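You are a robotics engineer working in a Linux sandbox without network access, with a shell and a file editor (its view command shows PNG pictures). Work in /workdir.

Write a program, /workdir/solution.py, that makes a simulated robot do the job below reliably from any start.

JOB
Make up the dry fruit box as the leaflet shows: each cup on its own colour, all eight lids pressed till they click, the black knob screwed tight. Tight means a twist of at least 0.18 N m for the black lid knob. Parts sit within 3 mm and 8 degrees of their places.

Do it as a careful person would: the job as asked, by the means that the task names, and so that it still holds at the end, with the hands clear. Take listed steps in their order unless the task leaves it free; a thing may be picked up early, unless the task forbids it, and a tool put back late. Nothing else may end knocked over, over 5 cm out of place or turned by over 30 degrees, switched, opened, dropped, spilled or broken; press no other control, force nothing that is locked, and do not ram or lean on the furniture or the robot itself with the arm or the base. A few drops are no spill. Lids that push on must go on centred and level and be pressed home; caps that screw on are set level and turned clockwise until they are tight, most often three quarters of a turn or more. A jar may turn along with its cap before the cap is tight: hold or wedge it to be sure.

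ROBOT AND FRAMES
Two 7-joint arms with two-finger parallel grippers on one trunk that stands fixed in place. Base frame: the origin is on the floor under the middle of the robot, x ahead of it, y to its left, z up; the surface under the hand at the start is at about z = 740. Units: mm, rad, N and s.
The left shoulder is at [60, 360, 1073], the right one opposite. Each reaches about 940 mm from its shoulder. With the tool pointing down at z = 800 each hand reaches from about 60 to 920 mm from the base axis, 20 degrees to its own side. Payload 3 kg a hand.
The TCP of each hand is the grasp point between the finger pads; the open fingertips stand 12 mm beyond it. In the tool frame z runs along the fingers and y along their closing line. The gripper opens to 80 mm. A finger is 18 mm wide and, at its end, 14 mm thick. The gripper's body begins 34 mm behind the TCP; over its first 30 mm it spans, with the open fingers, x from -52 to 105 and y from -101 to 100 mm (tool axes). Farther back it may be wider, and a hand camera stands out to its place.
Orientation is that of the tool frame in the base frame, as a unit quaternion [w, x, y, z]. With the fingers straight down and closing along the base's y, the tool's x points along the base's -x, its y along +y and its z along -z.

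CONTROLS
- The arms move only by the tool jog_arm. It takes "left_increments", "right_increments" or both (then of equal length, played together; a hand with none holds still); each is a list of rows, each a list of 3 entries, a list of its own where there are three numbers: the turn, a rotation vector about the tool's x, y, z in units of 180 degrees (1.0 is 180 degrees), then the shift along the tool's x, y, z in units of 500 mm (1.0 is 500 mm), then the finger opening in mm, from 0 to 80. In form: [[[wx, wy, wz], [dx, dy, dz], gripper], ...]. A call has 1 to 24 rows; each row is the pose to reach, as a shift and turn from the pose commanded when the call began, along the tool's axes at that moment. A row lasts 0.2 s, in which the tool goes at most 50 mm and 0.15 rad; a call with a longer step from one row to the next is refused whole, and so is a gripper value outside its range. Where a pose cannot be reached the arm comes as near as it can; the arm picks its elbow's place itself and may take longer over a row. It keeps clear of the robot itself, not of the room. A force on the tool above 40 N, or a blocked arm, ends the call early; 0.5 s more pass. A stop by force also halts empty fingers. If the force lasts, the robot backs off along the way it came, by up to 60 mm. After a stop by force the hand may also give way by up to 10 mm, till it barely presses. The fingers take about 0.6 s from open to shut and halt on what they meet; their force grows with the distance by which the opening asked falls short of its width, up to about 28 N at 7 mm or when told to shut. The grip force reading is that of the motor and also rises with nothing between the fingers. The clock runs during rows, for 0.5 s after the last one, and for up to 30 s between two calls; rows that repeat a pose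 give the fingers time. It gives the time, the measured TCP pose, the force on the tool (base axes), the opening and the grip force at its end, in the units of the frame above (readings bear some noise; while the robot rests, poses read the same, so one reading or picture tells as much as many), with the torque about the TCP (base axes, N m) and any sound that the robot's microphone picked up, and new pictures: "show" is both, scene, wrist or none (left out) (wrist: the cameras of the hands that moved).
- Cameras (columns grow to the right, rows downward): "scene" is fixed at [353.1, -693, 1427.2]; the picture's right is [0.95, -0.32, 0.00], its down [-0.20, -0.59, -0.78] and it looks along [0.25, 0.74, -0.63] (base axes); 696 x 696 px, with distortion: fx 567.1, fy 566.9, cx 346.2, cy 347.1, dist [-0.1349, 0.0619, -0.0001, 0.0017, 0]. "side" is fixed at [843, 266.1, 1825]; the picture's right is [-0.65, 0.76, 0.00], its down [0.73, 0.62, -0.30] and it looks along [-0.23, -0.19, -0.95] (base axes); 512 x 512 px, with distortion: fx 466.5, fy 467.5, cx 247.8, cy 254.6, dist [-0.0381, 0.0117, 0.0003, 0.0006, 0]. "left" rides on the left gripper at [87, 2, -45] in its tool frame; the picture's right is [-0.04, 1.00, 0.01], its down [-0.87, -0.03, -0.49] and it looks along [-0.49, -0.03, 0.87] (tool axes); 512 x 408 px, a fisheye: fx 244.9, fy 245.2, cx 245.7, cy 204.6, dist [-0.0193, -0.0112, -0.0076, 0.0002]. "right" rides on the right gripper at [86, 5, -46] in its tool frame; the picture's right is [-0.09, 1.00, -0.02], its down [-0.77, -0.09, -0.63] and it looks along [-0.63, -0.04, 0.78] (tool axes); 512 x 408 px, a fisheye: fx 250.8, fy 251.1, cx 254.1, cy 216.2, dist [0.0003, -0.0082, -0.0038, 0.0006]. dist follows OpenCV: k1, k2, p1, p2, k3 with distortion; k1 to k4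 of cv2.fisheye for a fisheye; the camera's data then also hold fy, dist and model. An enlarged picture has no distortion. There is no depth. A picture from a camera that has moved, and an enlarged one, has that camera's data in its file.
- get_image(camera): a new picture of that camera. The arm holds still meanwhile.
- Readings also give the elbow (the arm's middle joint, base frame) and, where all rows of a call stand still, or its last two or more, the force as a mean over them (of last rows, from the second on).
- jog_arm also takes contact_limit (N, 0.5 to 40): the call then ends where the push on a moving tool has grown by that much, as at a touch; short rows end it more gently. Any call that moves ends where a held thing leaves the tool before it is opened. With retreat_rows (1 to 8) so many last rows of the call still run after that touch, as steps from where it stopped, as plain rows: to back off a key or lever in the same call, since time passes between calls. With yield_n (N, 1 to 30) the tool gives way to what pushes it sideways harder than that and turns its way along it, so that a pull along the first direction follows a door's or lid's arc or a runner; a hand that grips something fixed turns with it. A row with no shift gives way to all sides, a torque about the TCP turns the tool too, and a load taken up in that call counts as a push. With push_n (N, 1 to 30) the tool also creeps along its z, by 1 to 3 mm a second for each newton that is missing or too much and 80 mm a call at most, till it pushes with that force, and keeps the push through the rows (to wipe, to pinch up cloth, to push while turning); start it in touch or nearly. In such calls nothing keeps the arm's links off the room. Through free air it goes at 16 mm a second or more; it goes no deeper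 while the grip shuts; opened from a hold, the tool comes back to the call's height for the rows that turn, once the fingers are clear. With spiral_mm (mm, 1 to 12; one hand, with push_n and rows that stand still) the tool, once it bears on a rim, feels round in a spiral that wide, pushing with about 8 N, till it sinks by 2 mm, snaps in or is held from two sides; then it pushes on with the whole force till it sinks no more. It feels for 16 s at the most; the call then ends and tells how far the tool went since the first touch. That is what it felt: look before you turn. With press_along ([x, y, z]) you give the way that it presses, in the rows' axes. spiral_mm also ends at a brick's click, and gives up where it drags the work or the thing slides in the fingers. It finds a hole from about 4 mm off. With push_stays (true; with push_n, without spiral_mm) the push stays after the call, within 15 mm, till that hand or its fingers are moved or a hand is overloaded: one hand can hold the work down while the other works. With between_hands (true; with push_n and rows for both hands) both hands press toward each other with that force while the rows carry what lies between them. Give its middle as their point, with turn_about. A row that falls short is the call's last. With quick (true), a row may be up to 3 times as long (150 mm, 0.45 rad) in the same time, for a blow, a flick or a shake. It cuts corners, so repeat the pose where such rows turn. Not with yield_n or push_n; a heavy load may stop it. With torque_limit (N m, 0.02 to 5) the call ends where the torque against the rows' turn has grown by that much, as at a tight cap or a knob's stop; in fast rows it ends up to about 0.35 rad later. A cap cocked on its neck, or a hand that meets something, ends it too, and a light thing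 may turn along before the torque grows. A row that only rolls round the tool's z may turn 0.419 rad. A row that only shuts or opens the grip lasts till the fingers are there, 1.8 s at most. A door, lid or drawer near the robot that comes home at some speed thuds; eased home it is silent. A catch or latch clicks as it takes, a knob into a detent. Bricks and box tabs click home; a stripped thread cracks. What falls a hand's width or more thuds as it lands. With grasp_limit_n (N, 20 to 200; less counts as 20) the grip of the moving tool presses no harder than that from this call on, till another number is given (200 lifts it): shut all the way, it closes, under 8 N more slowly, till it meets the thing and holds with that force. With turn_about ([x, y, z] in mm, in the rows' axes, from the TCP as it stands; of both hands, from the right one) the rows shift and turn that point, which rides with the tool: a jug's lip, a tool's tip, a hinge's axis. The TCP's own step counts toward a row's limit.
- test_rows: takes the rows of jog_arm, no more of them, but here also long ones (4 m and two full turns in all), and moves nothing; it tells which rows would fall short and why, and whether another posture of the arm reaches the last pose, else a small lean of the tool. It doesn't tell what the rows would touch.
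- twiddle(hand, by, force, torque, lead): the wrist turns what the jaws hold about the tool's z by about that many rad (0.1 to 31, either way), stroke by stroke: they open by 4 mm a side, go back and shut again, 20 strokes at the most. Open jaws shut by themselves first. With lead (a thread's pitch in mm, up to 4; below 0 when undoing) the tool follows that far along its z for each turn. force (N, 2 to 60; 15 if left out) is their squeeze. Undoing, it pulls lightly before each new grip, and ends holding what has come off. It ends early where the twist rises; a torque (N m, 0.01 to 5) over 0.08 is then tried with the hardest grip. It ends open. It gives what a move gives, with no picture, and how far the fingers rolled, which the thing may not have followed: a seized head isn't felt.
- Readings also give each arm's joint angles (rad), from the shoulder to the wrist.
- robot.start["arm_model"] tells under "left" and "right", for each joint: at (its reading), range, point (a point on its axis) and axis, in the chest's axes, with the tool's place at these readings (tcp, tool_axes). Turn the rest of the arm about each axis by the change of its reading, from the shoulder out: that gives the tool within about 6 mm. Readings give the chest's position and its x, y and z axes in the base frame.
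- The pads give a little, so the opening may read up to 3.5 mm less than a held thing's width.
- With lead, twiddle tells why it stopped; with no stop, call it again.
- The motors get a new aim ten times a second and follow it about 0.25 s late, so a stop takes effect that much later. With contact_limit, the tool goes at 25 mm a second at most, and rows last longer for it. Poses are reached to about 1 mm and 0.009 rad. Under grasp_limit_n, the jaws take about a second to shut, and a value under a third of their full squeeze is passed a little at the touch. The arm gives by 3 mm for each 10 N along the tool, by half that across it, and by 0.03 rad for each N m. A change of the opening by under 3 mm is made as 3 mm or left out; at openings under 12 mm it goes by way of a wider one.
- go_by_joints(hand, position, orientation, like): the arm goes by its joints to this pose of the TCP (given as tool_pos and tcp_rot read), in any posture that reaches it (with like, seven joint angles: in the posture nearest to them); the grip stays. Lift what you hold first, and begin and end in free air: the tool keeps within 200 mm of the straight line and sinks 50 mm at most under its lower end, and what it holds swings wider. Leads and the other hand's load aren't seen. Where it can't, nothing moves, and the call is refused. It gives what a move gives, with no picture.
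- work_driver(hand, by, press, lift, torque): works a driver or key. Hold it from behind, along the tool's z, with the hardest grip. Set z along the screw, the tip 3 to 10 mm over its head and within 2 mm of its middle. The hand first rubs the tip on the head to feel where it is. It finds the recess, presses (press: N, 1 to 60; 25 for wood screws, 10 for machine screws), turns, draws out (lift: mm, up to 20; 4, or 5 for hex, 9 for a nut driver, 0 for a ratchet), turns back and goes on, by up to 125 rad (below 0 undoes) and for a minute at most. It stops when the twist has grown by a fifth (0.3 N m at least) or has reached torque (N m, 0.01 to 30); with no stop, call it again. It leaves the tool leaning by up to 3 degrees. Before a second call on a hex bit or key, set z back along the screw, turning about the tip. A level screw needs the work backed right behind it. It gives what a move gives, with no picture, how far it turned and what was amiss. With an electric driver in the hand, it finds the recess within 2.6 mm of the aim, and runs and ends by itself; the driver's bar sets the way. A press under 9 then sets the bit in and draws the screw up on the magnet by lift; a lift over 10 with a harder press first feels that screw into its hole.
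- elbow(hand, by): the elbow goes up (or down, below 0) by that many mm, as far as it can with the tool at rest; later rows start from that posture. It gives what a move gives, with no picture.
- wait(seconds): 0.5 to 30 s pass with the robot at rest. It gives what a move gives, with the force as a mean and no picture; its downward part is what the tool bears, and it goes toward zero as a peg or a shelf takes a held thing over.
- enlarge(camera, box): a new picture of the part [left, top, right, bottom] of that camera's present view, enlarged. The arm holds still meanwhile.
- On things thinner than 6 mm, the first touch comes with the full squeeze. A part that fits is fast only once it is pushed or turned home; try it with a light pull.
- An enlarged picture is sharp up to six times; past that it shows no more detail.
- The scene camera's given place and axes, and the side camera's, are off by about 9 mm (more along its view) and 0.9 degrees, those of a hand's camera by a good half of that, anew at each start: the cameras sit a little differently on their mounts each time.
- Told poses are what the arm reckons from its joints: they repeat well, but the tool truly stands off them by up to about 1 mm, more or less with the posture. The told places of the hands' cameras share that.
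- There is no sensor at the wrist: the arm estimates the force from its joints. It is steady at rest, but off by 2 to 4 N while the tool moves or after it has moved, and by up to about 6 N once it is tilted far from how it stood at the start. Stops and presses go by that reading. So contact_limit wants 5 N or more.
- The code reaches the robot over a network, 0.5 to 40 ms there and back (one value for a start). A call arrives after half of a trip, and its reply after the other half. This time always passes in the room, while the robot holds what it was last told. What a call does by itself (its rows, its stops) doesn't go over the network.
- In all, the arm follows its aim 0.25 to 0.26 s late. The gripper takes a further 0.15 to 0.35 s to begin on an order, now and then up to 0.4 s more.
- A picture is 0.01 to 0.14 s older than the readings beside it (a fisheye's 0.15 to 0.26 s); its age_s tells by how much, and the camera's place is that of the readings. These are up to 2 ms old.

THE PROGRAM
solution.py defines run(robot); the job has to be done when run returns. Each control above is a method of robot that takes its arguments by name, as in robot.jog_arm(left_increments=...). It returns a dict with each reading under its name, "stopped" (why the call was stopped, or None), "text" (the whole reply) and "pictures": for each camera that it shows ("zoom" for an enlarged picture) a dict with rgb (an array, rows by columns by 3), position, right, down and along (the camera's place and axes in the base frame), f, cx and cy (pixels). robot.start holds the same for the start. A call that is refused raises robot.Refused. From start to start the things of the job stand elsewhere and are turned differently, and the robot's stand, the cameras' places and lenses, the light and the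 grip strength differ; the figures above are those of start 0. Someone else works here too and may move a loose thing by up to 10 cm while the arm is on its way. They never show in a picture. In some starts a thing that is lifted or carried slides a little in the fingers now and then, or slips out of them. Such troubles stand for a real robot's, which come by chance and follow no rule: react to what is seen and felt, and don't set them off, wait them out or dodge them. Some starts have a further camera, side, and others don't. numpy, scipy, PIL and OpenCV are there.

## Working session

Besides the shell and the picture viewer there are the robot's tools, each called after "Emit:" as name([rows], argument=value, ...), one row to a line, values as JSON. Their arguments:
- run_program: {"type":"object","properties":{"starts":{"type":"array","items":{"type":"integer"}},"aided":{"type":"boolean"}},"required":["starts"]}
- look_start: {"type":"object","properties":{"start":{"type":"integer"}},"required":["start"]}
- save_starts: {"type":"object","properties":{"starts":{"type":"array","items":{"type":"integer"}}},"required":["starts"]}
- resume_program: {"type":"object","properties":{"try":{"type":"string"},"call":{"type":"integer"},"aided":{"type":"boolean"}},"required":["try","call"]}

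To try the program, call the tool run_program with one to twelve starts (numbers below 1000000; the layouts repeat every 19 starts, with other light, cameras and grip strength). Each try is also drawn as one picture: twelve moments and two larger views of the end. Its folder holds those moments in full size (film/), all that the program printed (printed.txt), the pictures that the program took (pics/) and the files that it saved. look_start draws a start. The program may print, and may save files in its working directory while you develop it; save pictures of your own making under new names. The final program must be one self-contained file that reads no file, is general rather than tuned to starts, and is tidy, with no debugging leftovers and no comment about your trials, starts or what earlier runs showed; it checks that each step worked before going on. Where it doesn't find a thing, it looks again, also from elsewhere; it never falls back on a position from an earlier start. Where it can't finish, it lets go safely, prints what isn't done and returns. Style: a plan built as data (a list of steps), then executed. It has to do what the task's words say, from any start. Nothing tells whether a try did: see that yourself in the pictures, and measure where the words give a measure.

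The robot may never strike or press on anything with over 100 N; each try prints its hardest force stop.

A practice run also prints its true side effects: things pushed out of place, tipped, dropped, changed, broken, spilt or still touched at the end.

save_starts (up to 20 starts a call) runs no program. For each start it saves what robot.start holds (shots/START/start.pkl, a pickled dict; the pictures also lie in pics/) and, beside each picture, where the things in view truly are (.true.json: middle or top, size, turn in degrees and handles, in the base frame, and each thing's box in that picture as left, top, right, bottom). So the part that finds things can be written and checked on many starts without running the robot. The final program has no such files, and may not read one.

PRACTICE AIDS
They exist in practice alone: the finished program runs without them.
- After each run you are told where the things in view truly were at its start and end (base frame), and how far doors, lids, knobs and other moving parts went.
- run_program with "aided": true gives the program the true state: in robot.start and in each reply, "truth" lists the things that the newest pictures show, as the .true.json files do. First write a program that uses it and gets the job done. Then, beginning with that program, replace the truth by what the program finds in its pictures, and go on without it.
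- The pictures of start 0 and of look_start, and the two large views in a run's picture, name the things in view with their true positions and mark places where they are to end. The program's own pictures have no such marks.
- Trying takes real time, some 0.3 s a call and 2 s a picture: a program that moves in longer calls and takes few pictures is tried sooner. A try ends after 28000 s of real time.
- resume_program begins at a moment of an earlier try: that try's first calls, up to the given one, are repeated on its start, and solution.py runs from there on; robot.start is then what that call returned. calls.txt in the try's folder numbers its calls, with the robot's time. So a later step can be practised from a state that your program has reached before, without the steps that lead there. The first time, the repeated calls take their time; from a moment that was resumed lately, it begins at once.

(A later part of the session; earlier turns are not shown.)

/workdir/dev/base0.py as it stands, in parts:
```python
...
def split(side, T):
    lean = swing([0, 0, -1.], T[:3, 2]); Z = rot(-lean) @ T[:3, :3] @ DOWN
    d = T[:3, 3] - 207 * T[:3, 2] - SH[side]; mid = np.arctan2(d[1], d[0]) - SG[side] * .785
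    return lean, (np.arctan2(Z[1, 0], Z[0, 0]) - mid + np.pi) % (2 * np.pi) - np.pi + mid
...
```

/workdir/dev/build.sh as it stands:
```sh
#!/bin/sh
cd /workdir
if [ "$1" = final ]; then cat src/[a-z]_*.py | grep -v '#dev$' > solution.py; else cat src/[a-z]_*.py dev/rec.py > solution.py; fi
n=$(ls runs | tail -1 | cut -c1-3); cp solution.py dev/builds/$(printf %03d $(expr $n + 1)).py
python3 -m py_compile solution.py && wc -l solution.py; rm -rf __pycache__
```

```bash
cd /workdir; cat src/g_plan.py src/d_fit.py
```

```text
# ---------------------------------------------------------------- planning how to take and put a part

HOVER = 62.         # the hand's height over a part while it looks at it
DETOUR = 3.         # what it costs to put a part down and take it anew
AWKWARD = 18.       # a cost that makes a wider search worth while
# The hand cannot turn a part over by quite a right angle without touching the board. A part taken at
# the first pitch is put down as if held at the second, and settles by the difference.
EASED = {1.22: 1., 2.2: 1.95, 2.78: 2.53}


@dataclass(frozen=True)
class Grip:
    pitch: float    # the fingers' lean against the part's axis
    shift: float    # how far that axis lies off the middle of the pads
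    short: float    # by how much the fingers stop short of a full hold

    @property
    def cost(self):
        return 4 * min(abs(self.pitch), .5) ** 2 + (self.shift / 5) ** 4 + .2 * self.short

    @property
    def eased(self):
        return replace(self, pitch=np.sign(self.pitch) * EASED.get(abs(self.pitch), abs(self.pitch)))

    def tool(self, thing, yaw, cant=0.):
        """The tool's pose on the thing; yaw counts round the thing's axis, and a cant will tip the thing as it is gripped."""
        _, low, high = grasp(thing)
        height, depth = (low + high + self.short * np.cos(self.pitch)) / 2, (high - low - self.short) / 2
        if thing.kind in ("lid", "cover", "collar") and abs(self.pitch) < 1:
            height = low + depth * np.cos(self.pitch) + 9 * abs(np.sin(self.pitch)) + 23 * abs(cant)
        axes = rot(swing(UP, thing.axis)) @ rot(heading(yaw) * cant) @ tool_axes(yaw, self.pitch)
        return pose(thing.foot + thing.axis * height - axes @ [self.shift, 0, TIP - depth], axes)


@dataclass
class Stance:
    """A way for a hand to stand at a thing."""
    cost: float
    thing: Thing
    T: np.ndarray
    gap: float      # the room that is left round the fingers


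@dataclass
class Route:
    cost: float
    arm: Arm = None
    take: Stance = None
    put: Stance = None
    grip: Grip = None


def way_out(T):
    """The direction nearest to up in which open fingers leave what is between them."""
    return unit(UP - T[2, 1] * T[:3, 1])


class Planner:
    """Chooses the arm, the grip and, where one reach will not do, a place to put the part down on the way."""

    def __init__(self, bench, thing, thorough=False):
        self.bench, self.thing = bench, thing
        self.cants = (0, .08, -.08, .16, -.16) if thorough else (0,)
        others = [other for other in bench.loose + bench.fitted if other is not thing]
        self.obstacles = np.array([(0, 0, 0, 0)] + [
            (*other.point(top / 2)[:2], other.scale * (radius + top / 2 * np.sin(other.tilt)),
             max(other.point(top)[2], other.foot[2]) + radius * np.sin(other.tilt))
            for other in others for radius, top in KINDS[other.kind].bulk])
        pitches = (.12, .25, .42) + (.33, .6, .8) * thorough + (np.pi / 2, *EASED, *EASED.values()) * thing.fallen
        if thing.upturned:
            pitches = (.12, .25, 1.55, 1.7, 2.05, 2.15, 2.35, ON_ITS_KNOB)
        shifts = (0, 2.5, -2.5, 4.5, -4.5) if thing.kind == "cup" and not thing.fallen else (0,)
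        depths = {"cup": (0, 3, 6), "knob": (0, 2.5, 5)}.get(thing.kind, (0,))
        self.grips = [Grip(*values) for values in itertools.product((0, *pitches, *-np.array(pitches)), shifts, depths)]

    def gaps(self, thing, T, opening):
        """The room left between the fingers and other things, between them and the box's wall, and round the hand's body."""
        bench = self.bench
        fingers, body = (carried(T, points) for points in hand_points(opening))
        if fingers[:, 2].min() < lowest(thing) + .5:
            return np.full(3, -np.inf)
        points = np.vstack([fingers, body])
        beside = np.linalg.norm(points[:, None, :2] - self.obstacles[:, :2], axis=-1) - self.obstacles[:, 2]
        things = np.maximum(beside, 3 * (points[:, 2:] - self.obstacles[:, 3])).min(1)
        things = np.minimum(things, (points[:, 2] - bench.backdrop(points)) / 2)
        local = bench.box.local(points)
        outside = (np.hypot(local[:, 0], local[:, 1]) - BOX_RADIUS) * (-1 if bench.in_box(thing.hub) else 1)
        wall = np.maximum(outside - 1.2, local[:, 2] - BOX_RIM)
        radius, top = KINDS[thing.kind].bulk[0]
        local = thing.local(body)
        own = np.maximum(np.hypot(local[:, 0], local[:, 1]) - radius, np.abs(local[:, 2] - top / 2) - top / 2)
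        floor = body[:, 2].min() - min(bench.board, lowest(thing) + 4)
        count = len(fingers)
        room = min(things[count:].min(), wall[count:].min(), own.min(), floor + 2) - 3
        return np.array([things[:count].min(), wall[:count].min(), room])

    def stances(self, thing, grips):
        """The best stance at the thing for each arm and grip that has one."""
        seat = thing.kind == "cup" and self.bench.in_box(thing.hub)
        first = bearing(thing.axis if thing.tilt > .01 else thing.foot - self.bench.box.foot)
        yaws = first + np.concatenate([turns(24)] + [turns(2) + off for off in (-.17, -.1, -.05, .05, .1, .17) if seat])
        cants = self.cants if thing is self.thing else (0,)
        opening = grasp(thing)[0] + (3 if seat else 8)

        @lru_cache(maxsize=None)
        def options(arm, pitch):
            """The yaws and cants that the arm can take, the easiest first."""
            found = []
            for yaw, cant in itertools.product(yaws, cants) if norm(thing.hub - arm.shoulder) < 1000 else ():
                T = Grip(pitch, 0, 0).tool(thing, yaw, cant)
                if T[2, 2] < -.35 and abs(T[2, 1]) < .2:
                    strain = max(arm.strain(T), arm.strain(shifted(T, UP * HOVER)))
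                    lean = 4 * (1 + T[2, 2]) + 8 * abs(T[2, 1]) + (girth(thing) * cant) ** 2 / 6
                    snags = sum(6 * (T[:3, 1] @ line) ** 6 for line in thing.snags)
                    found.append((strain + lean + snags + .15 * (1 + T[0, 0]), yaw, cant))
            return sorted(found)

        table = {}
        for arm, grip in itertools.product(self.bench.arms, grips):
            best = Stance(np.inf, thing, None, 0)
            for cost, yaw, cant in options(arm, grip.pitch):
                if cost >= best.cost:
                    break
                T = grip.tool(thing, yaw, cant)
                gaps = self.gaps(thing, T, opening)
                cost += np.sum((np.maximum(5 - gaps, 0) / 3) ** 2) * (1 - grip.short / 20)
                if cost < best.cost and np.all(gaps > [-8 if seat else -2.5, -2, 0]):
                    best = Stance(cost, thing, T, gaps[:2].min())
            if best.cost < np.inf:
                table[arm, grip] = best
        return table

    def risk(self, x, y):
        """What it costs to leave a thing that can roll this near to the table's front edge."""
        return self.thing.fallen * max(0., -self.bench.depth(np.array([x, y, self.bench.board]))) / 60

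    def resting_places(self):
        """The thing as it could be put down on free parts of the board, where both arms reach it best."""
        bench, thing = self.bench, self.thing
        blocks = np.vstack([self.obstacles[:, :3], [*bench.box.foot[:2], BOX_RADIUS * bench.scale + 10]])
        spots = []
        for x, y in itertools.product(range(300, 800, 12), range(-400, 450, 12)):
            room = (np.hypot(blocks[:, 0] - x, blocks[:, 1] - y) - blocks[:, 2]).min() - girth(thing)
            if room > 12 and cv2.pointPolygonTest(bench.area, (x, y), True) > 18:
                spots.append((np.hypot(x - 430, y) + 40 * self.risk(x, y) - 4 * min(room, 110 if thing.fallen else 40), x, y))
        chosen = []
        for _, x, y in sorted(spots):
            if len(chosen) < 5 and all(np.hypot(x - a, y - b) > 70 for a, b in chosen):
                chosen.append((x, y))
        axes = [UP] + leanings(np.pi / 2, 4) * thing.fallen
        if thing.upturned:
            axes = leanings(ON_EDGE, 4) + leanings(ON_ITS_KNOB, 4)
        return [bench.on_board(replace(thing, T=pose([x, y, 0]), snags=()).turned_to(axis)) for x, y in chosen for axis in axes]

    @staticmethod
    def join(takes, puts):
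        routes = [Route(take.cost + put.cost + grip.cost + extra, arm, take, put, grip) for (arm, grip), take in takes.items()
                  for extra, put in enumerate((puts.get((arm, grip)), puts.get((arm, grip.eased)))) if put]
        return min(routes, key=lambda route: route.cost, default=Route(np.inf))

    def route(self, goal):
        """The first leg of the best way to bring the thing to the goal."""
        takes = self.stances(self.thing, self.grips)
        puts = self.stances(goal, [grip for grip in self.grips if abs(grip.pitch) < (.01 if goal.kind == "knob" else .5)])
        best = Route(np.inf) if self.thing.fallen else self.join(takes, puts)
        least = min((put.cost + grip.cost for (_, grip), put in puts.items()), default=np.inf)
        if best.cost > least + DETOUR:
            places = self.resting_places()
            stops = [self.stances(place, self.grips) for place in places]
            hops = np.array([[self.join(stop, other).cost + DETOUR for other in stops] for stop in stops])
            rests = np.array([0. if on_edge(place) else self.join(stop, puts).cost for place, stop in zip(places, stops)])
            for _ in stops[:2]:
                rests = np.minimum(rests, (hops + rests).min(1))
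            for place, stop, rest in zip(places, stops, rests):
                leg = self.join(takes, stop)
                leg.cost += DETOUR + self.risk(*place.hub[:2]) + rest
                best = min(best, leg, key=lambda route: route.cost)
        return best


# ---------------------------------------------------------------- fitting shapes to pictures

def crosses(points, eye, solids, behind=False):
    """Which lines from the eye to the points (or on behind them) pass through one of the cylinders."""
    rays = eye - points
    rise = np.where(np.abs(rays[:, 2]) < 1e-6, 1e-6, rays[:, 2])
    crossed = np.zeros(len(points), bool)
    for x, y, radius, low, high in solids:
        shares = [(z - points[:, 2]) / rise for z in (low + .3, high - .3)]
        enter, leave = np.sort(np.clip(shares, -1 if behind else 0, 1), 0)
        start = points[:, :2] - [x, y]
        nearest = np.clip(-(start * rays[:, :2]).sum(1) / ((rays[:, :2] ** 2).sum(1) + 1e-9), enter, leave)
        crossed |= (enter < leave) & (np.linalg.norm(start + nearest[:, None] * rays[:, :2], axis=1) < radius - .3)
    return crossed


@dataclass(frozen=True)
class Shape:
    """The edges of a part at scale 1, with the origin in the middle of its foot."""
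    rings: tuple            # (x, y, radius, height)
    solids: tuple = ()      # (x, y, radius, low, high): cylinders that hide what is behind them
    flanks: tuple = ()      # (radius, low, high): cylinders whose side lines show
    mouth: tuple = ()       # (radius, height): an opening through which all below it is seen
    smooth: bool = False    # only its silhouette shows
    below: tuple = ()       # the rings that show from below, where they are others

    def outline(self, eye):
        """Points on the edges that show from eye, and the edges' directions there."""
        if self.below and eye[2] < 0:
            return Shape(self.below).outline(eye)
        points, along = [], []
        for x, y, radius, height in self.rings:
            angles = turns(int(np.clip(2.2 * radius, 16, 100)))
            points.append(radius * heading(angles) + [x, y, height])
            along.append(heading(angles + np.pi / 2))
        for radius, low, high in self.flanks:
            if norm(eye[:2]) > max(1.5 * radius, .3 * abs(eye[2])):
                heights = np.arange(low + 1, high, 2.5)[:, None]
                for side in (-1, 1):
                    angle = np.arctan2(eye[1], eye[0]) + side * np.arccos(radius / norm(eye[:2]))
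                    points.append(radius * heading(angle) + heights * UP)
                    along.append(np.ones_like(heights) * UP)
        points, along = np.vstack(points), np.vstack(along)
        shows = ~self.hides(points, eye)
        return points[shows], along[shows]

    def hides(self, points, eye):
        hidden = crosses(points, eye, self.solids, self.smooth)
        if self.mouth:
            radius, height = self.mouth
            crossing = points + (eye - points) * ((height - points[:, 2]) / (eye[2] - points[:, 2]))[:, None]
            hidden |= (points[:, 2] < height - 3) & (np.linalg.norm(crossing[:, :2], axis=1) > radius)
        return hidden


@dataclass(eq=False)
class Thing:
    kind: str
    shape: Shape
    T: np.ndarray
    scale: float
    colour: str = ""        # of cups alone
    tint: tuple = ()        # its colour as the camera saw it
    match: float = 0.       # the share of its outline that was last found in the pictures
    snags: tuple = ()       # closing lines along which the fingers failed to take it

    @property
    def part(self):
        return self.kind, self.colour

    @property
    def foot(self):
        return self.T[:3, 3]

    @property
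    def axis(self):
        return self.T[:3, 2]

    @property
    def tilt(self):
        return float(np.arccos(np.clip(self.T[2, 2], -1, 1)))

    @property
    def fallen(self):
        return self.tilt > .7

    @property
    def upturned(self):
        """Whether it is a small lid that has to be held by its rim."""
        return self.kind == "lid" and self.tilt > .85

    @property
    def hub(self):
        """The point of its axis at the height of its first ring."""
        return self.point(self.shape.rings[0][3])

    def point(self, height):
        return self.foot + self.axis * height * self.scale

    def local(self, points):
        return carried(np.linalg.inv(self.T), points) / self.scale

    def turned_to(self, axis):
        return replace(self, T=pose(self.hub, rot(swing(self.axis, axis))) @ shifted(self.T, -self.hub))

    def tumbled_to(self, axis):
        """Turned about the middle of its body."""
        turned, middle = self.turned_to(axis), np.mean(self.shape.solids[0][3:])
        return turned.moved(self.point(middle) - turned.point(middle))

    def moved(self, by):
        return replace(self, T=shifted(self.T, by))

    def along_sight(self, view, rises):
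        """The thing as it would lie higher or lower on the same line of sight."""
        ray = view.T[:3, 3] - self.hub
        return [self.moved(ray * rise / ray[2]) for rise in rises]

    def trace(self, view):
        """Its outline in a view: the shape's points, their pixels, the normals there, pixels per mm."""
        eye = view.T[:3, 3]
        points, along = self.shape.outline(self.local(eye))
        room = carried(self.T, points * self.scale)
        uv = view.project(room)
        tangent = view.project(room + along @ self.T[:3, :3].T) - uv
        length = np.linalg.norm(tangent, axis=1) + 1e-9
        normal = np.stack([tangent[:, 1], -tangent[:, 0]], 1) / length[:, None]
        keep = view.holds(uv) & ~view.behind_fingers(room)
        for screen in view.screens:
            keep &= ~screen.shape.hides(screen.local(room), screen.local(eye))
        return points[keep], uv[keep], normal[keep], float(np.max(length[keep], initial=.1))


def slopes_across(view, uv, normal, span):
    """How fast the colour changes along each normal, at offsets of up to span pixels."""
    offsets = np.arange(-span - 1, span + 1.01, .5)
    across = uv[:, None] + normal[:, None] * offsets[:, None]
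    tangent = normal[:, None, ::-1] * [1, -1]
    profile = sum(sample(view.smooth, across + k * tangent) for k in (-1.5, 0, 1.5)) / 3
    slope = np.linalg.norm(profile[:, 2:] - profile[:, :-2], axis=-1)
    return slope[:, :-2], slope[:, 1:-1], slope[:, 2:], offsets[2:-2]


def find_edges(thing, view, reach):
    """Seeks the edge near each outline point, up to reach (mm) across it."""
    points, uv, normal, density = thing.trace(view)
    if len(points) < 8:
        return (view, points[:0], uv[:0], normal[:0]), np.zeros(0, bool)
    span = float(np.clip(reach * density, 1.5, 30))
    before, at, after, offsets = slopes_across(view, uv, normal, span)
    worth = (at >= before) * (at > after) * np.minimum(at, 30) * np.exp(-(offsets / span) ** 2)
    best = np.arange(len(uv)), worth.argmax(1)
    bend = np.minimum(before[best] - 2 * at[best] + after[best], -1e-6)
    offset = offsets[best[1]] + .25 * (before[best] - after[best]) / bend
    found = (worth[best] > 0) & (at[best] > view.faintest)
    close = found & (np.abs(offset) < max(.8, .5 * density))
    return (view, points[found], (uv + normal * offset[:, None])[found], normal[found]), close


def slide(thing, view, reach):
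    """Shifts the thing level, by up to reach (mm), to where most edges lie under its outline."""
    points, uv, normal, density = thing.trace(view)
    if len(points) < 20:
        return replace(thing, match=0.)
    grid = np.linspace(-reach, reach, 13)
    shifts = np.array([(x, y, 0) for x in grid for y in grid])
    middle = thing.hub
    moves = (view.project(middle + shifts) - view.project(middle)) @ normal.T
    before, at, after, offsets = slopes_across(view, uv, normal, np.abs(moves).max() + 1)
    crests = ((at >= before) * (at > after) * at ** 2 / (at ** 2 + (2 * view.faintest) ** 2)).astype(np.float32)
    width = 2 * int(max(1, density * reach / 6)) + 1
    crests = cv2.blur(cv2.dilate(crests, np.ones((1, width))), (width, 1))
    columns = np.clip(np.round((moves - offsets[0]) * 2).astype(int), 0, len(offsets) - 1)
    scores = crests[np.arange(len(uv)), columns].mean(1)
    return replace(thing, T=shifted(thing.T, shifts[scores.argmax()]), match=float(scores.max()))


def leeway(shift=0., rise=0., tilt=0., turn=0 * UP, scale=0., mount=0.):
    """The ways in which a fit may change a thing, a row for each, as long as it may be expected to be off."""
    ways = np.diag([shift, shift, rise, tilt, tilt, 0., scale, *[mount * 5] * 3, *[mount * .01] * 3])
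    ways[5, 3:6] = turn
    return ways[ways.any(1)]


def fit(thing, views, slack, reaches=(2.5, 1.8, 1.2, 1.), marks=None):
    """The thing moved so that its outline lies on the edges in the views.

    marks are matches to begin with. With leeway for the mount, the camera's is corrected too.
    """
    values, units = np.zeros(len(slack)), np.eye(len(slack))
    arm = views[0].arm
    mount, pivot = arm.mount_error, thing.hub

    def state(amounts):
        x = amounts @ slack
        T = pose(pivot + x[:3], rot(x[3:6])) @ shifted(thing.T, -pivot)
        arm.mount_error = mount @ pose(x[7:10], rot(x[10:13]))
        return replace(thing, T=T, scale=thing.scale + x[6])

    def misses(amounts, matches):
        moved = state(amounts)
        return np.concatenate([((view.project(carried(moved.T, points * moved.scale)) - uv) * normal).sum(1)
                               for view, points, uv, normal in matches])

    for reach in ([None] * 2 if marks else []) + list(reaches):
        matches = marks if reach is None else [find_edges(state(values), view, reach)[0] for view in views]
        miss = misses(values, matches)
        if len(miss) < 12:
            break
        slopes = np.stack([misses(values + step, matches) - miss for step in units * 1e-3], 1) * 1e3
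        change = 0 * values
        for _ in range(5):
            left = miss + slopes @ change
            weighted = slopes.T * .3 / (1 + (left / max(.5, 2 * np.median(np.abs(left)))) ** 2)
            change = -np.linalg.solve(weighted @ slopes + units, weighted @ miss + values)
        values += change
    result = state(values)
    result.match = agreement(result, views)
    return result


def agreement(thing, views):
    """The share of the outline that lies on edges; a thing that the box mostly hides cannot score high."""
    close = np.concatenate([find_edges(thing, view, 1.6)[1] for view in views])
    bare = [view.past(*(screen for screen in view.screens if screen.kind != "box")) for view in views if view.screens]
    return float(close.sum() / max(len(close), 30, .5 * sum(len(thing.trace(view)[0]) for view in bare)))


def settle(thing, view, slack, others=(), reach=8.):
    """The best fit near the thing's place; one of the other guesses has to fit clearly better."""
    thorough = thing.shape.smooth or thing.fallen
    others = sorted((slide(guess, view, reach) for guess in others), key=lambda guess: -guess.match)
    guesses = [slide(thing, view, reach)] + others[:None if thorough else 5]
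    reaches = (5, 4, 3) * thorough + (2.5, 1.8, 1.2, 1.)
    fits = [fit(slide(guess, view, min(reach, 3.)), [view], slack, reaches) for guess in guesses]
    return max(fits, key=lambda found: found.match + .04 * (found is fits[0]) - .08 * (found.tilt > 2))


def leanings(tilt, count):
    """Directions all round at a tilt from the vertical."""
    return list(UP * np.cos(tilt) + heading(turns(count)) * np.sin(tilt))
```

```bash
cd /workdir; python3 - <<'EOF'
import glob
from PIL import Image, ImageDraw
ims=[]
for d in sorted(glob.glob('runs/036_*')):
    z=sorted(glob.glob(d+'/pics/*zoom*.png'))
    im=Image.open(z[-1]).convert('RGB').resize((380,380))
    ImageDraw.Draw(im).text((4,4),d[-5:]+' '+z[-1].split('/')[-1],fill=(255,0,0))
    ims.append(im)
W=Image.new('RGB',(380*4,380*3))
for i,im in enumerate(ims): W.paste(im,(380*(i%4),380*(i//4)))
W.save('/tmp/z036.png')
EOF
```

```text
(no output)
```

View /tmp/z036.png

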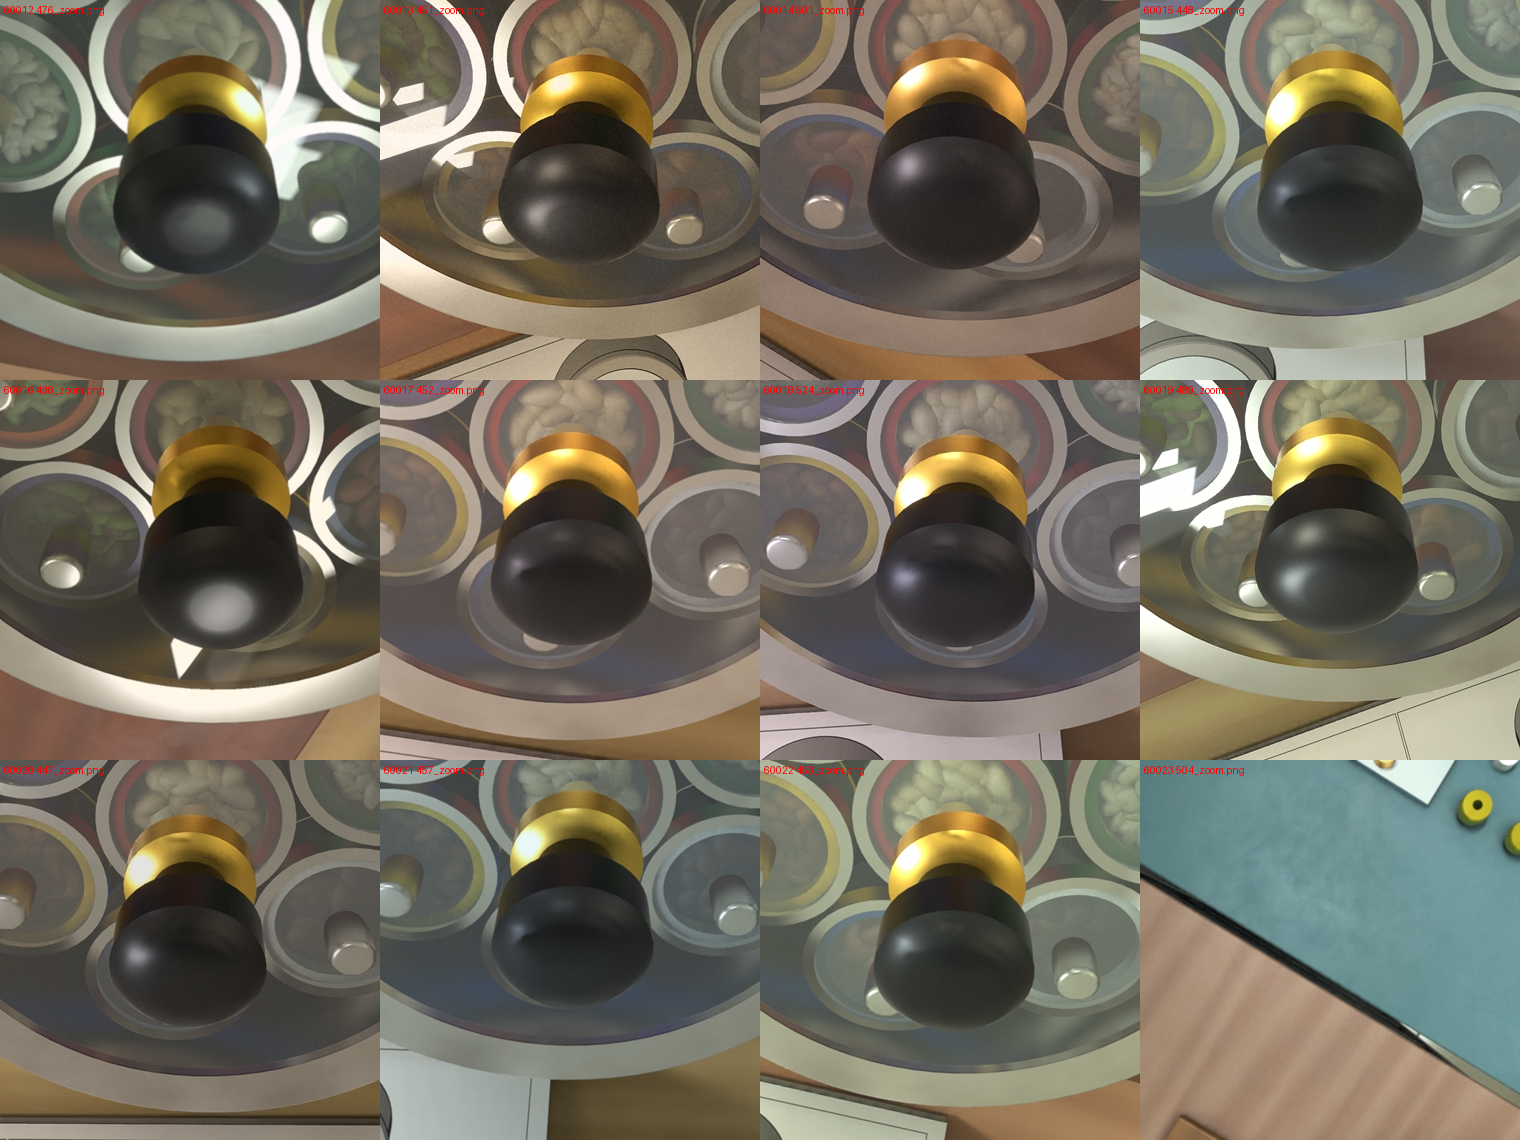

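```bash
cd /workdir; cat dev/flip.py; cat dev/u1.py; cat dev/load.py; cat dev/b1.py; grep -n -v '^    ex' runs/038_start60023/printed.txt | cut -c1-170 | tail -70
```

```text
import subprocess,glob
subprocess.run('/workdir/dev/build.sh'); s=open('/workdir/solution.py').read()
new='''
_up=Thing.upturned.fget; _grasp=grasp
def grasp(t): return np.array((59.,1,8.5))*t.scale if t.colour=='x' else _grasp(t)
def flip(job,step,rng):
    b=job.bench; lid=job.choose(step); job.hover(lid,b.place_of(step.kind,step.seat)); lid.colour='x'
    try:
        p=Planner(b,lid); grips=[Grip(a,0,0) for a in (.3,-.3,.36,-.36)]; takes=p.stances(lid,grips)
        places=[b.on_board(q.turned_to(a)).moved(UP*3) for q in p.resting_places() for a in leanings(1.48,8)]
        r=min((p.join(takes,p.stances(q,grips)) for q in places),key=lambda r:r.cost+rng.uniform(0,2)-(min(r.put.gap,40)/5 if r.put else 0))
        print('FLIP',r.cost)
        if r.cost>40: return
        job.arm=a=r.arm; b.travel(a,shifted(r.take.T,UP*HOVER)); job.take(lid,r.take)
    finally: lid.colour=''
    b.travel(a,shifted(r.put.T,UP*48),job.held); a.move(r.put.T,step=6,contact_limit=7); t=job.let_go(); b.survey(t.hub)
    ups=[t for t in b.loose if t.upturned]; print('UPS',[(t.foot.round(),t.axis.round(2)) for t in ups])
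    if ups and rng.random()<.7:
        lid=ups[0]; p=Planner(b,lid); grips=[Grip(a,0,0) for a in (ON_ITS_KNOB,-ON_ITS_KNOB)]; takes=p.stances(lid,grips)
        places=[b.on_board(q.turned_to(a)) for q in p.resting_places()[::8] for a in leanings(ON_ITS_KNOB,7)]
        r=min((p.join(takes,p.stances(q,grips)) for q in places),key=lambda r:r.cost+rng.uniform(0,30))
        if r.cost<40:
            job.arm=a=r.arm; b.travel(a,shifted(r.take.T,UP*HOVER)); job.take(lid,r.take)
            b.travel(a,shifted(r.put.T,UP*48),job.held); a.move(r.put.T,step=6,contact_limit=7); t=job.let_go(); b.survey(t.hub)
            print('SPUN',[(t.foot.round(),t.axis.round(2)) for t in b.loose if t.upturned])
def run(robot):
    job=Job(robot); b=job.bench; job.prepare(); rng=np.random.default_rng(int(b.box.foot[0]*100)); ch=job.choose
    job.choose=lambda s: next((t for t in b.loose if t.upturned and s.kind=='lid' and len(t.snags)<6),None) or ch(s)
    for s in PLAN[:14]:
        print('STEP',s)
        if s.kind=='lid' and s.seat not in ('red','blue'):
            try: flip(job,s,rng)
            except Trouble as e: print('FLIP FAILED',e); job.recover()
        job.persist(s,job.attempt,s)
    print('The box')
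'''
s=s.replace('# ---- development shim',new+'# ---- development shim'); open('/workdir/solution.py','w').write(s)
open(sorted(glob.glob('/workdir/dev/builds/*'))[-1],'w').write(s)
from b1 import *
import time,io,contextlib
from collections import Counter
np.set_printoptions(precision=2,suppress=True,linewidth=200)
S.View.behind_fingers=lambda self,p: np.zeros(p.shape[:-1],bool)
P=np.array([594,77,771.])
def bench():
    b=S.Bench([], [('lid','')]); b.box=S.Thing('box',S.box_shape([None]*7),S.pose([733,-24,760.5]),1.065); b.board=757.3; b.frame=b.box.T
    b.seat_colours=list(S.COLOURS); b.done=[('cup','red')]; return b
if __name__=='__main__':
  out=[]
  for f in sorted(glob.glob('/workdir/runs/036_start60023/pics/*.png')):
    n=int(f.split('/')[-1][:3])
    if n<290 or 340<n<381: continue
    v=view(f); uv=v.project(P)
    if v.holds(uv,30):
        b=bench(); c=b.candidates('lid',v,np.array([*P[:2],b.board-3]),280)
        c=[g for g in c if b.on_table(g.hub)]
        near=[(i,g) for i,g in enumerate(c) if np.linalg.norm((g.hub-P)[:2])<35]
        print(n,len(c),[(i,g.hub.round()) for i,g in near])
        for i,g in near[:1] or [(0,b.part('lid',S.pose([*P[:2],b.board-3])))]:
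            t0=time.time(); t=b.examine(g,v); print(round(time.time()-t0,1), t and t.axis)
            r=np.linalg.norm(v.project(P+v.T[:3,0]*45)-uv)
            M=np.array([[r/190,0,uv[0]-r],[0,r/190,uv[1]-r]])
            im=cv2.warpAffine(v.rgb,M,(380,380),flags=cv2.INTER_CUBIC|cv2.WARP_INVERSE_MAP)
            if t:
                for p in (t.trace(v)[1]-uv+r)*190/r: cv2.circle(im,tuple(int(x) for x in p.round()),1,(255,0,0),-1)
            cv2.putText(im,f'{n}',(3,15),0,.5,(255,255,0)); out.append(im)
  out=out[:12]; out+= [out[0]*0]*(-len(out)%4)
  cv2.imwrite('/tmp/m.png',np.vstack([np.hstack(out[i:i+4]) for i in range(0,len(out),4)])[...,::-1])
import pickle,cv2,numpy as np,glob,sys,re
sys.path.insert(0,'/workdir/dev')
from sheet import sheet
np.set_printoptions(suppress=True,linewidth=200,precision=2)
def records(run):
    out=[]
    with open(glob.glob(f'/workdir/runs/{run}/rec.pkl')[0],'rb') as f:
        while True:
            try: n,kw,r=pickle.load(f)
            except EOFError: break
            if isinstance(r,dict):
                for p in r['pictures'].values(): p['rgb']=cv2.imdecode(p['rgb'],-1)
            out.append((n,kw,r))
    return out
class Fake:
    class Refused(Exception): pass
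    def __init__(s,rec): s.start=rec[0][2]
def src(g,pat='*'):
    for f in sorted(glob.glob(f'/workdir/src/{pat}.py')): exec(compile(open(f).read(),f,'exec'),g)
def draw(v, Ps, k=2, col=(0,255,255)):
    im = cv2.resize(v.rgb, None, fx=k, fy=k, interpolation=cv2.INTER_CUBIC)
    for P in Ps:
        for u in v.project(P):
            if np.abs(u).max()<3000: cv2.circle(im, tuple(np.round(((u + .5) * k - .5)*4).astype(int)), 6, col, -1, cv2.LINE_AA, 2)
    return im
def tagged(run,g):
    rec=records(run); rb=Fake(rec); A={s:g['Arm'](rb,s) for s in ('left','right')}; out=[]; tag=''
    for l in open(f'/workdir/runs/{run}/printed.txt'):
        m=re.match(r'  #(\d+) (enlarge|get_image)',l)
        if m:
            last=[r for n,kw,r in rec[:int(m[1])] if isinstance(r,dict) and 't' in r][-1]
            for a in A.values(): a.read(last)
            n,kw,r=rec[int(m[1])]; v=g['View'](list(r['pictures'].values())[0],A[kw['camera']]); v.tag=tag.strip(); v.n=int(m[1]); out.append(v)
        elif not l.startswith('  #'): tag=l
    return rec,A,out
def recal(run,g,tag='cal'):
    """Calibration from the recorded box views of a run."""
    rec,A,V=tagged(run,g); b=g['Bench'](list(A.values()))
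    it=iter(V); b.look_down=lambda *a,**k: next(it)
    for a in A.values():
        a.move=lambda *x,**k: None; a.look=lambda *x,**k: next(it)
    import io,contextlib
    with contextlib.redirect_stdout(io.StringIO()): b.find_box()
    return rec,A,list(it),b
class End(BaseException): pass
class Replay(Fake):
    def __init__(s,rec,stop=None): s.rec=rec; s.start=rec[0][2]; s.n=0; s.stop=stop or len(rec)-1
    def __getattr__(s,name):
        def call(**kw):
            s.n+=1
            if s.n>s.stop: raise End()
            n,k,r=s.rec[s.n]
            if n!=name: raise End(f'diverged at {s.n}: {name} vs {n}')
            if isinstance(r,str): raise s.Refused(r)
            return r
        return call
def replay(run,stop=None,quiet=True):
    """Runs the try's own program on its record, up to a call; gives its globals, job, views by call, record, frames."""
    import io,contextlib,types
    rec=records(run); code=open(f'/workdir/dev/builds/{run[:3]}.py').read().split('# ---- development shim')[0]
    m=types.ModuleType('sol'); sys.modules['sol']=m; g=m.__dict__; exec(compile(code,'sol','exec'),g)
    rb=Replay(rec,stop); views={}; init=g['View'].__init__; jobs=[]; jinit=g['Job'].__init__
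    def vi(s,*a,**k):
        init(s,*a,**k)
        if len(a)<3: views[rb.n]=s
    g['View'].__init__=vi; g['Job'].__init__=lambda s,r:(jobs.append(s),jinit(s,r))[1]
    frames={}
    try:
        with contextlib.redirect_stdout(io.StringIO()) if quiet else contextlib.nullcontext(): g['run'](rb)
    except End as e:
        if str(e): print(e)
        tb=e.__traceback__
        while tb: frames[tb.tb_frame.f_code.co_name]=tb.tb_frame.f_locals; tb=tb.tb_next
    g['View'].__init__=init
    return g,jobs[0],views,rec,frames
def truth(rec,n,name=''):
    for k in range(n,-1,-1):
        r=rec[k][2]
        if isinstance(r,dict) and r.get('truth'): return [t for t in r['truth'] if name in t['name']]
import sys,glob,json,cv2,numpy as np,types,re
sys.path.insert(0,'/workdir')
import solution as S
def view(f):
    p=json.load(open(f[:-4]+'.json')); p['rgb']=cv2.imread(f)[...,::-1].copy()
    arm=types.SimpleNamespace(width=80,mount_error=np.eye(4))
    return S.View(p,arm)
if __name__=='__main__':
    np.set_printoptions(precision=2,suppress=True,linewidth=200)
    print(S.COLOURS)
    for f in sorted(glob.glob('runs/026_start2013/pics/0[0-5]*_[lr]*.png'))[2:]:
        v=view(f); t=np.array([*v.T[:2,3],750.])
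        sc,m,c=S.spot_seats(v,t,330)
        px=[np.median(S.sample(v.smooth,v.project(mm+np.random.uniform(-10,10,(1,60,3))*[1,1,0]))[0],0) for mm in m]
        o=[c.index(k) for k in S.COLOURS]
        px=np.array(px)[o]
        h,s,val=S.hsv(px)
        print(f[-13:],round(sc,2),m.mean(0)[:2].round(),np.diag(S.likeness(px)),h.round(),s,val)
4267:
4268:
4269:
4270:
4271:
4272:
4273:
4274:
4275:
4276:
4277:
4278:
4279:
4280:
4281:
4282:
4283:
4284:
4285:
4286:
4287:
4288:
4289:
4290:
4291:
4292:
4293:
4294:
4295:
4296:
4297:
4298:
4299:
4300:
4301:
4302:
4303:
4304:
4305:
4306:
4307:
4308:
4309:
4310:
4311:
4312:
4313:
4314:
4315:
4316:
4317:
4318:
4319:
4320:
4321:
4322:
4323:
4324:
4325:
4326:
4327:
4328:
4329:
4330:
4331:
4332:
4333:
4334:
4335:
4336:
```

```bash
cd /workdir; for r in 038_start60023 038_start60015; do echo == $r; grep -n 'ex lid' runs/$r/printed.txt | awk '{s=$0; sub(/^[^]]*\] /,"",s); split(s,a," "); if (a[1]>100) print}' | cut -c1-150 | head -40; done; cat src/b_arm.py | sed -n 1,163p
```

```text
== 038_start60023
794:    ex lid  [ 562.5 -162.2  787. ] 149 0.98 [156. 162. 149.] True True True
795:    ex lid  [ 595.6 -232.   783.5] 149 0.95 [139. 139. 120.] True True True
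821:    ex lid  [ 559.3 -122.1  787.8] 149 0.99 [149. 157. 149.] True True True
828:    ex lid  [ 560.5 -123.9  783.9] 147 0.96 [145. 143. 128.] True True True
848:    ex lid  [636.1 126.4 775.8] 143 0.67 [97. 70. 47.] False True True
854:    ex lid  [621.7 135.7 786.8] 148 1.0 [210. 209. 190.] True True True
863:    ex lid  [622.  135.1 784.7] 147 1.0 [163. 164. 148.] True True True
904:    ex lid  [ 601.2 -227.4  774.1] 143 0.93 [119.  89.  56.] False True True
913:    ex lid  [ 596.4 -234.7  785.9] 148 0.96 [154. 157. 136.] True True True
922:    ex lid  [ 596.8 -233.1  780.5] 143 0.88 [120.  86.  58.] False True True
931:    ex lid  [ 595.6 -235.7  785. ] 148 0.95 [134. 137. 118.] True True True
940:    ex lid  [ 584.2 -240.2  790.3] 142 0.67 [124.  93.  60.] False True True
947:    ex lid  [ 595.3 -234.6  786.4] 148 0.96 [136. 140. 121.] True True True
955:    ex lid  [ 598.2 -234.5  779.5] 147 0.85 [99. 97. 84.] True True True
960:    ex lid  [ 601.4 -232.2  779.2] 144 0.93 [122.  88.  59.] False True True
970:    ex lid  [ 595.8 -235.2  785.2] 149 0.96 [153. 158. 136.] True True True
979:    ex lid  [ 601.5 -219.7  767.7] 141 0.82 [106.  84.  58.] True True True
984:    ex lid  [ 593.1 -221.2  775.9] 142 0.74 [135.  99.  68.] False True True
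995:    ex lid  [ 596.2 -233.5  784.7] 148 0.95 [144. 147. 127.] True True True
1004:    ex lid  [ 606.1 -220.6  766.2] 141 0.86 [107.  94.  73.] True True True
1008:    ex lid  [ 606.6 -231.5  788.7] 144 0.76 [125.  92.  59.] False True True
1015:    ex lid  [ 596.1 -234.1  784.9] 148 0.91 [129. 132. 114.] True True True
1141:    ex lid  [ 559.  -125.7  784.1] 147 0.94 [130. 129. 109.] True True True
1142:    ex lid  [ 595.2 -232.1  782.3] 149 0.95 [124. 121. 107.] True True True
1147:    ex lid  [ 583.6 -241.3  791.8] 143 0.68 [122.  92.  60.] False True True
1153:    ex lid  [ 595.3 -234.   785.9] 147 0.94 [133. 138. 118.] True True True
1161:    ex lid  [ 559.  -126.4  782.4] 147 0.8 [114. 117. 101.] True True True
1187:    ex lid  [ 772.  -274.4  786.6] 149 0.96 [162. 166. 146.] True True True
1195:    ex lid  [ 786.5 -262.5  763.7] 140 0.81 [151. 160. 148.] True False True
1202:    ex lid  [ 772.2 -275.4  787.5] 149 0.98 [169. 174. 153.] True True True
1210:    ex lid  [ 755.2 -272.7  789.4] 140 0.59 [119.  90.  58.] False True True
1217:    ex lid  [ 771.6 -275.6  787.2] 149 0.97 [160. 165. 145.] True True True
1225:    ex lid  [ 801.3 -271.9  773.2] 146 0.76 [115.  88.  61.] False True True
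1231:    ex lid  [ 772.  -273.7  786. ] 150 0.96 [150. 154. 134.] True True True
1239:    ex lid  [ 771.3 -275.8  783.3] 147 0.99 [105. 105.  90.] True True True
1264:    ex lid  [ 728.  -279.1  786.4] 149 0.96 [134. 142. 133.] True True True
1273:    ex lid  [ 712.3 -285.7  766.5] 141 0.76 [134. 120.  95.] True True True
1277:    ex lid  [ 699.9 -293.5  767.4] 141 0.84 [146. 114.  82.] True True True
1287:    ex lid  [ 726.8 -279.3  786.3] 149 0.98 [148. 156. 144.] True True True
1295:    ex lid  [ 691.8 -275.6  770.7] 146 0.83 [111.  87.  61.] True True True
== 038_start60015
492:    ex lid  [481.9 -64.  777.9] 149 0.92 [216. 223. 216.] True True True
502:    ex lid  [484.8 -77.1 761.4] 140 0.6 [134. 118.  97.] True True True
516:    ex lid  [481.9 -63.5 776.8] 150 0.96 [214. 222. 215.] True True True
526:    ex lid  [481.9 -64.1 775.7] 147 0.87 [107. 108. 101.] True True True
549:    ex lid  [ 717.6 -106.6  795.6] 146 0.67 [75. 65. 53.] True False True
883:    ex lid  [547.1 -74.1 775. ] 149 0.93 [109. 127. 104.] True True True
1208:    ex lid  [ 710.5 -120.2  780.7] 156 0.89 [179. 188. 177.] True True True
1423:    ex lid  [ 706.6 -118.6  777.6] 178 1.0 [147. 136. 124.] True False True
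1507:    ex lid  [857.6 -73.9 771.7] 151 0.89 [172. 181. 173.] True True False
1664:    ex lid  [ 706.6 -115.5  776.8] 156 0.88 [186. 193. 181.] True True True
1680:    ex lid  [ 707.6 -119.5  777.9] 180 1.0 [118. 109.  96.] True False True
1691:    ex lid  [ 704.7 -116.4  777.9] 156 0.88 [197. 205. 192.] True True True
1707:    ex lid  [ 707.8 -119.2  778.1] 179 1.0 [178. 172. 148.] True False True
1773:    ex lid  [ 709.2 -115.8  776.3] 151 0.9 [187. 195. 183.] True True True
1789:    ex lid  [ 706.4 -118.8  777.4] 180 1.0 [139. 126. 110.] True False True
2115:    ex lid  [ 707.3 -114.6  776.3] 153 0.88 [208. 217. 204.] True True True
2226:    ex lid  [ 707.5 -119.5  777.7] 180 1.0 [124. 116. 101.] True False True
2237:    ex lid  [ 705.7 -115.8  777.9] 156 0.88 [198. 206. 192.] True True True
2518:    ex lid  [ 707.6 -118.9  778.2] 180 1.0 [179. 175. 151.] True False True
2584:    ex lid  [ 710.3 -119.9  781.3] 156 0.89 [199. 208. 196.] True True True
2804:    ex lid  [ 707.1 -118.9  776.9] 179 1.0 [143. 130. 115.] True False True
3596:    ex lid  [ 371.1 -352.4  777.3] 153 1.0 [75. 80. 84.] True True True
# ---------------------------------------------------------------- the arms

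WIDE = 80.          # full finger opening
TIP = 12.           # fingertips beyond the TCP
MAX_ROWS = 24


@lru_cache(maxsize=64)
def hand_points(opening):
    """Points on the fingers, and on the hand's body, camera and wrist, in the tool frame."""
    fingers = [(x * (9 + up / 30), side * (opening / 2 + y * (14 + .28 * up)), TIP - up)
               for up in range(0, 46, 4) for x in (-1, 0, 1) for y in (0, .5, 1) for side in (-1, 1)]
    profile = (-52, -45), (-40, -39), (-27, -34), (-10, -34), (8, -34), (24, -34), (34, -42)
    body = [(x, y, z) for x, z in profile for y in range(-102, 103, 17)]
    camera = [(x, y, z) for x, z in ((66, -36), (85, -32), (106, -34)) for y in (-20, 0, 20)]
    wrist = [radius * heading(turns(12)) - UP * back for radius, back in ((55, 110), (60, 160), (80, 215))]
    return np.array(fingers), np.vstack([body, camera, *wrist])


class Arm:
    """One arm: its readings, what it can reach, and moves to poses in the base frame."""

    def __init__(self, robot, side):
        self.robot, self.side = robot, side
        self.sign = 1 if side == "left" else -1
        start = robot.start
        model = start["arm_model"][side]
        shoulder, elbow, wrist = np.array(model["point"])[[0, 3, 4]]
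        hand, along = model["tcp"] - wrist, np.array(model["axis"][6])
        self.shoulder = shoulder + start["chest position"]
        self.upper, self.fore = norm(elbow - shoulder), norm(wrist - elbow)
        self.drop, self.crank = abs(hand @ along), norm(np.cross(hand, along))
        self.roll_range = model["range"][6]
        self.opening = WIDE
        self.clicks = 0
        self.misses = []    # poses that it was sent to and did not reach
        self.read(start)
        self.aim = self.T
        self.lens = start["pictures"][side]
        self.mount = np.linalg.inv(self.T) @ told_pose(self.lens)
        self.mount_error = np.eye(4)

    def read(self, reply):
        w, x, y, z = reply[f"{self.side}_tcp_rot"]
        self.T = pose(reply[f"{self.side}_tool_pos"], Rotation.from_quat([x, y, z, w]).as_matrix())
        self.width = reply[f"{self.side}_gripper_width"]
        self.squeeze = reply[f"{self.side}_grip_force"]
        self.torque = np.array(reply[f"{self.side}_torque"])
        self.roll = reply[f"{self.side}_joint angles"][6]
        self.clicks += bool(re.search("heard:.*(snap|click)", reply["text"]))
        return reply

    def posture(self, T):
        """With the elbow up: the span from shoulder to wrist, the last joint's angle, and the wrist's downward bend."""
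        along = T[:3, 2]
        back = T[:3, 3] - self.drop * along - self.shoulder
        forearm = back
        for _ in range(3):
            out = unit(forearm - (forearm @ along) * along)
            wrist = back - self.crank * out
            span, line = norm(wrist), unit(wrist)
            dip = np.arccos(np.clip((span ** 2 + self.fore ** 2 - self.upper ** 2) / (2 * span * self.fore), -1, 1)) + .21
            under = unit(line[2] * line - UP)
            forearm = line * np.cos(dip) + under * np.sin(dip)
        middle = np.mean(self.roll_range)
        roll = middle + wrap(self.sign * np.arctan2(-out @ T[:3, 1], -out @ T[:3, 0]) - middle)
        return span, roll, along @ (under * np.cos(dip) - line * np.sin(dip))

    def strain(self, T):
        """How awkward a pose is: 0 when easy, infinite when out of reach."""
        span, roll, bend = self.posture(T)
        slack = self.upper + self.fore - span
        spare = min(roll - self.roll_range[0], self.roll_range[1] - roll)
        if slack < 16 or span < 225 or spare < .3:
            return np.inf
        folded = max(0, 1 - span / 300) * (4 + 12 * max(0, np.cos(roll))) + (max(0, 260 - span) / 16) ** 2
        overbent = (max(0, .1 - bend) / .12) ** 2
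        missed = sum(norm((T - miss)[:3, 3]) < 80 and norm((T - miss)[:3, :3].ravel()) < .6 for miss in self.misses)
        return max(0, 1 - slack / 45) ** 2 * 3 + folded + overbent + max(0, 1 - spare / 1.2) ** 2 + 10 * missed

    def lean_and_yaw(self, T):
        """The tool's lean, and its yaw counted the way that the last joint can turn."""
        lean = swing(-UP, T[:3, 2])
        level = rot(-lean) @ T[:3, :3] @ FINGERS_DOWN
        x, y, _ = T[:3, 3] - self.drop * T[:3, 2] - self.shoulder
        near = np.arctan2(y, x) + self.sign * self.posture(T)[1]
        return lean, near + wrap(np.arctan2(level[1, 0], level[0, 0]) - near)

    def between(self, A, B, step, turn):
        (lean_a, yaw_a), (lean_b, yaw_b) = self.lean_and_yaw(A), self.lean_and_yaw(B)
        way = B[:3, 3] - A[:3, 3]
        count = 1 + int(max(norm(way) / step, (norm(lean_b - lean_a) + abs(yaw_b - yaw_a)) / turn))
        return [pose(A[:3, 3] + t * way, rot(lean_a + t * (lean_b - lean_a)) @ tool_axes(yaw_a + t * (yaw_b - yaw_a)))
                for t in np.arange(1, count + 1) / count]

    def play(self, poses, **options):
        """Runs the poses as rows; stops with the first call that ends early."""
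        for first in range(0, len(poses), MAX_ROWS):
            chunk = poses[first:first + MAX_ROWS]
            steps = [np.linalg.inv(self.aim) @ T for T in chunk]
            rows = [[(rotvec(D[:3, :3]) / np.pi).tolist(), (D[:3, 3] / 500).tolist(), self.opening] for D in steps]
            reply = self.read(self.robot.jog_arm(**{f"{self.side}_increments": rows}, **options))
            self.aim = chunk[-1]
            missed = "out of reach" in reply["text"]
            self.misses += poses[-1:] * missed
            if reply["stopped"] or missed or "push_n" in options:
                self.aim = pose(self.T[:3, 3], self.aim[:3, :3])
            self.resync(reply)
            if reply["stopped"] or missed:
                break
        return reply

    def resync(self, reply):
        """Rows count from the commanded pose; where that is in doubt, the measured one stands in for it."""
        miss = np.linalg.inv(self.aim) @ self.T
        if "the measured one" in reply["text"] or norm(rotvec(miss[:3, :3])) > .02:
            self.aim = self.T
        elif norm(miss[:3, 3]) > 1.5:
            self.aim = pose(self.T[:3, 3], self.aim[:3, :3])

    def move(self, *goals, opening=None, step=45., turn=.14, rest=0, **options):
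        if opening is not None:
            self.opening = float(np.clip(opening, 0, WIDE))
        poses = [T for A, B in zip((self.aim,) + goals, goals) for T in self.between(A, B, step, turn)]
        return self.play(poses + poses[-1:] * rest, **options)

    def turn(self, angle, **options):
        """Rolls the hand clockwise, as seen from above; gives the twist that it then reads."""
        self.move(self.aim @ pose(0, rot(UP * angle)), turn=.2, **options)
        return self.torque[2]

    def wind_back(self, angle):
        """Rolls the hand back till it has room to turn clockwise by the angle."""
        room = abs(self.roll - self.roll_range[self.sign < 0]) - .4
        if room < angle:
            self.turn(room - angle)

    def twiddle(self, **options):
        reply = self.read(self.robot.twiddle(hand=self.side, **options))
        self.aim, self.opening = self.T, min(self.width, WIDE)
        return reply

    def park(self):
        home = pose([330, 540 * self.sign, 1100], tool_axes(0))
        if norm(home[:3, 3] - self.T[:3, 3]) > 10:
            self.move(at_height(self.T, max(self.T[2, 3], 960)), home)

    def camera(self):
        return self.T @ self.mount @ self.mount_error

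    def look(self, centre=None, radius=None):
        """A picture from the hand: all of it, or enlarged round a ball in the room."""
        if centre is None:
            return View(self.robot.get_image(camera=self.side)["pictures"][self.side], self)
        whole = View(self.lens, self, self.T @ self.mount)
        rows, columns = whole.rgb.shape[:2]
        angle = np.arcsin(min(radius / norm(centre - whole.T[:3, 3]), 1))
        half = np.clip(whole.focal[0] * angle, 42, 135)
        u, v = np.clip(whole.project(centre), half, [columns - half, rows - half])
        box = [int(u - half), int(v - half), int(u + half), int(v + half)]
        return View(self.robot.enlarge(camera=self.side, box=box)["pictures"]["zoom"], self)
```

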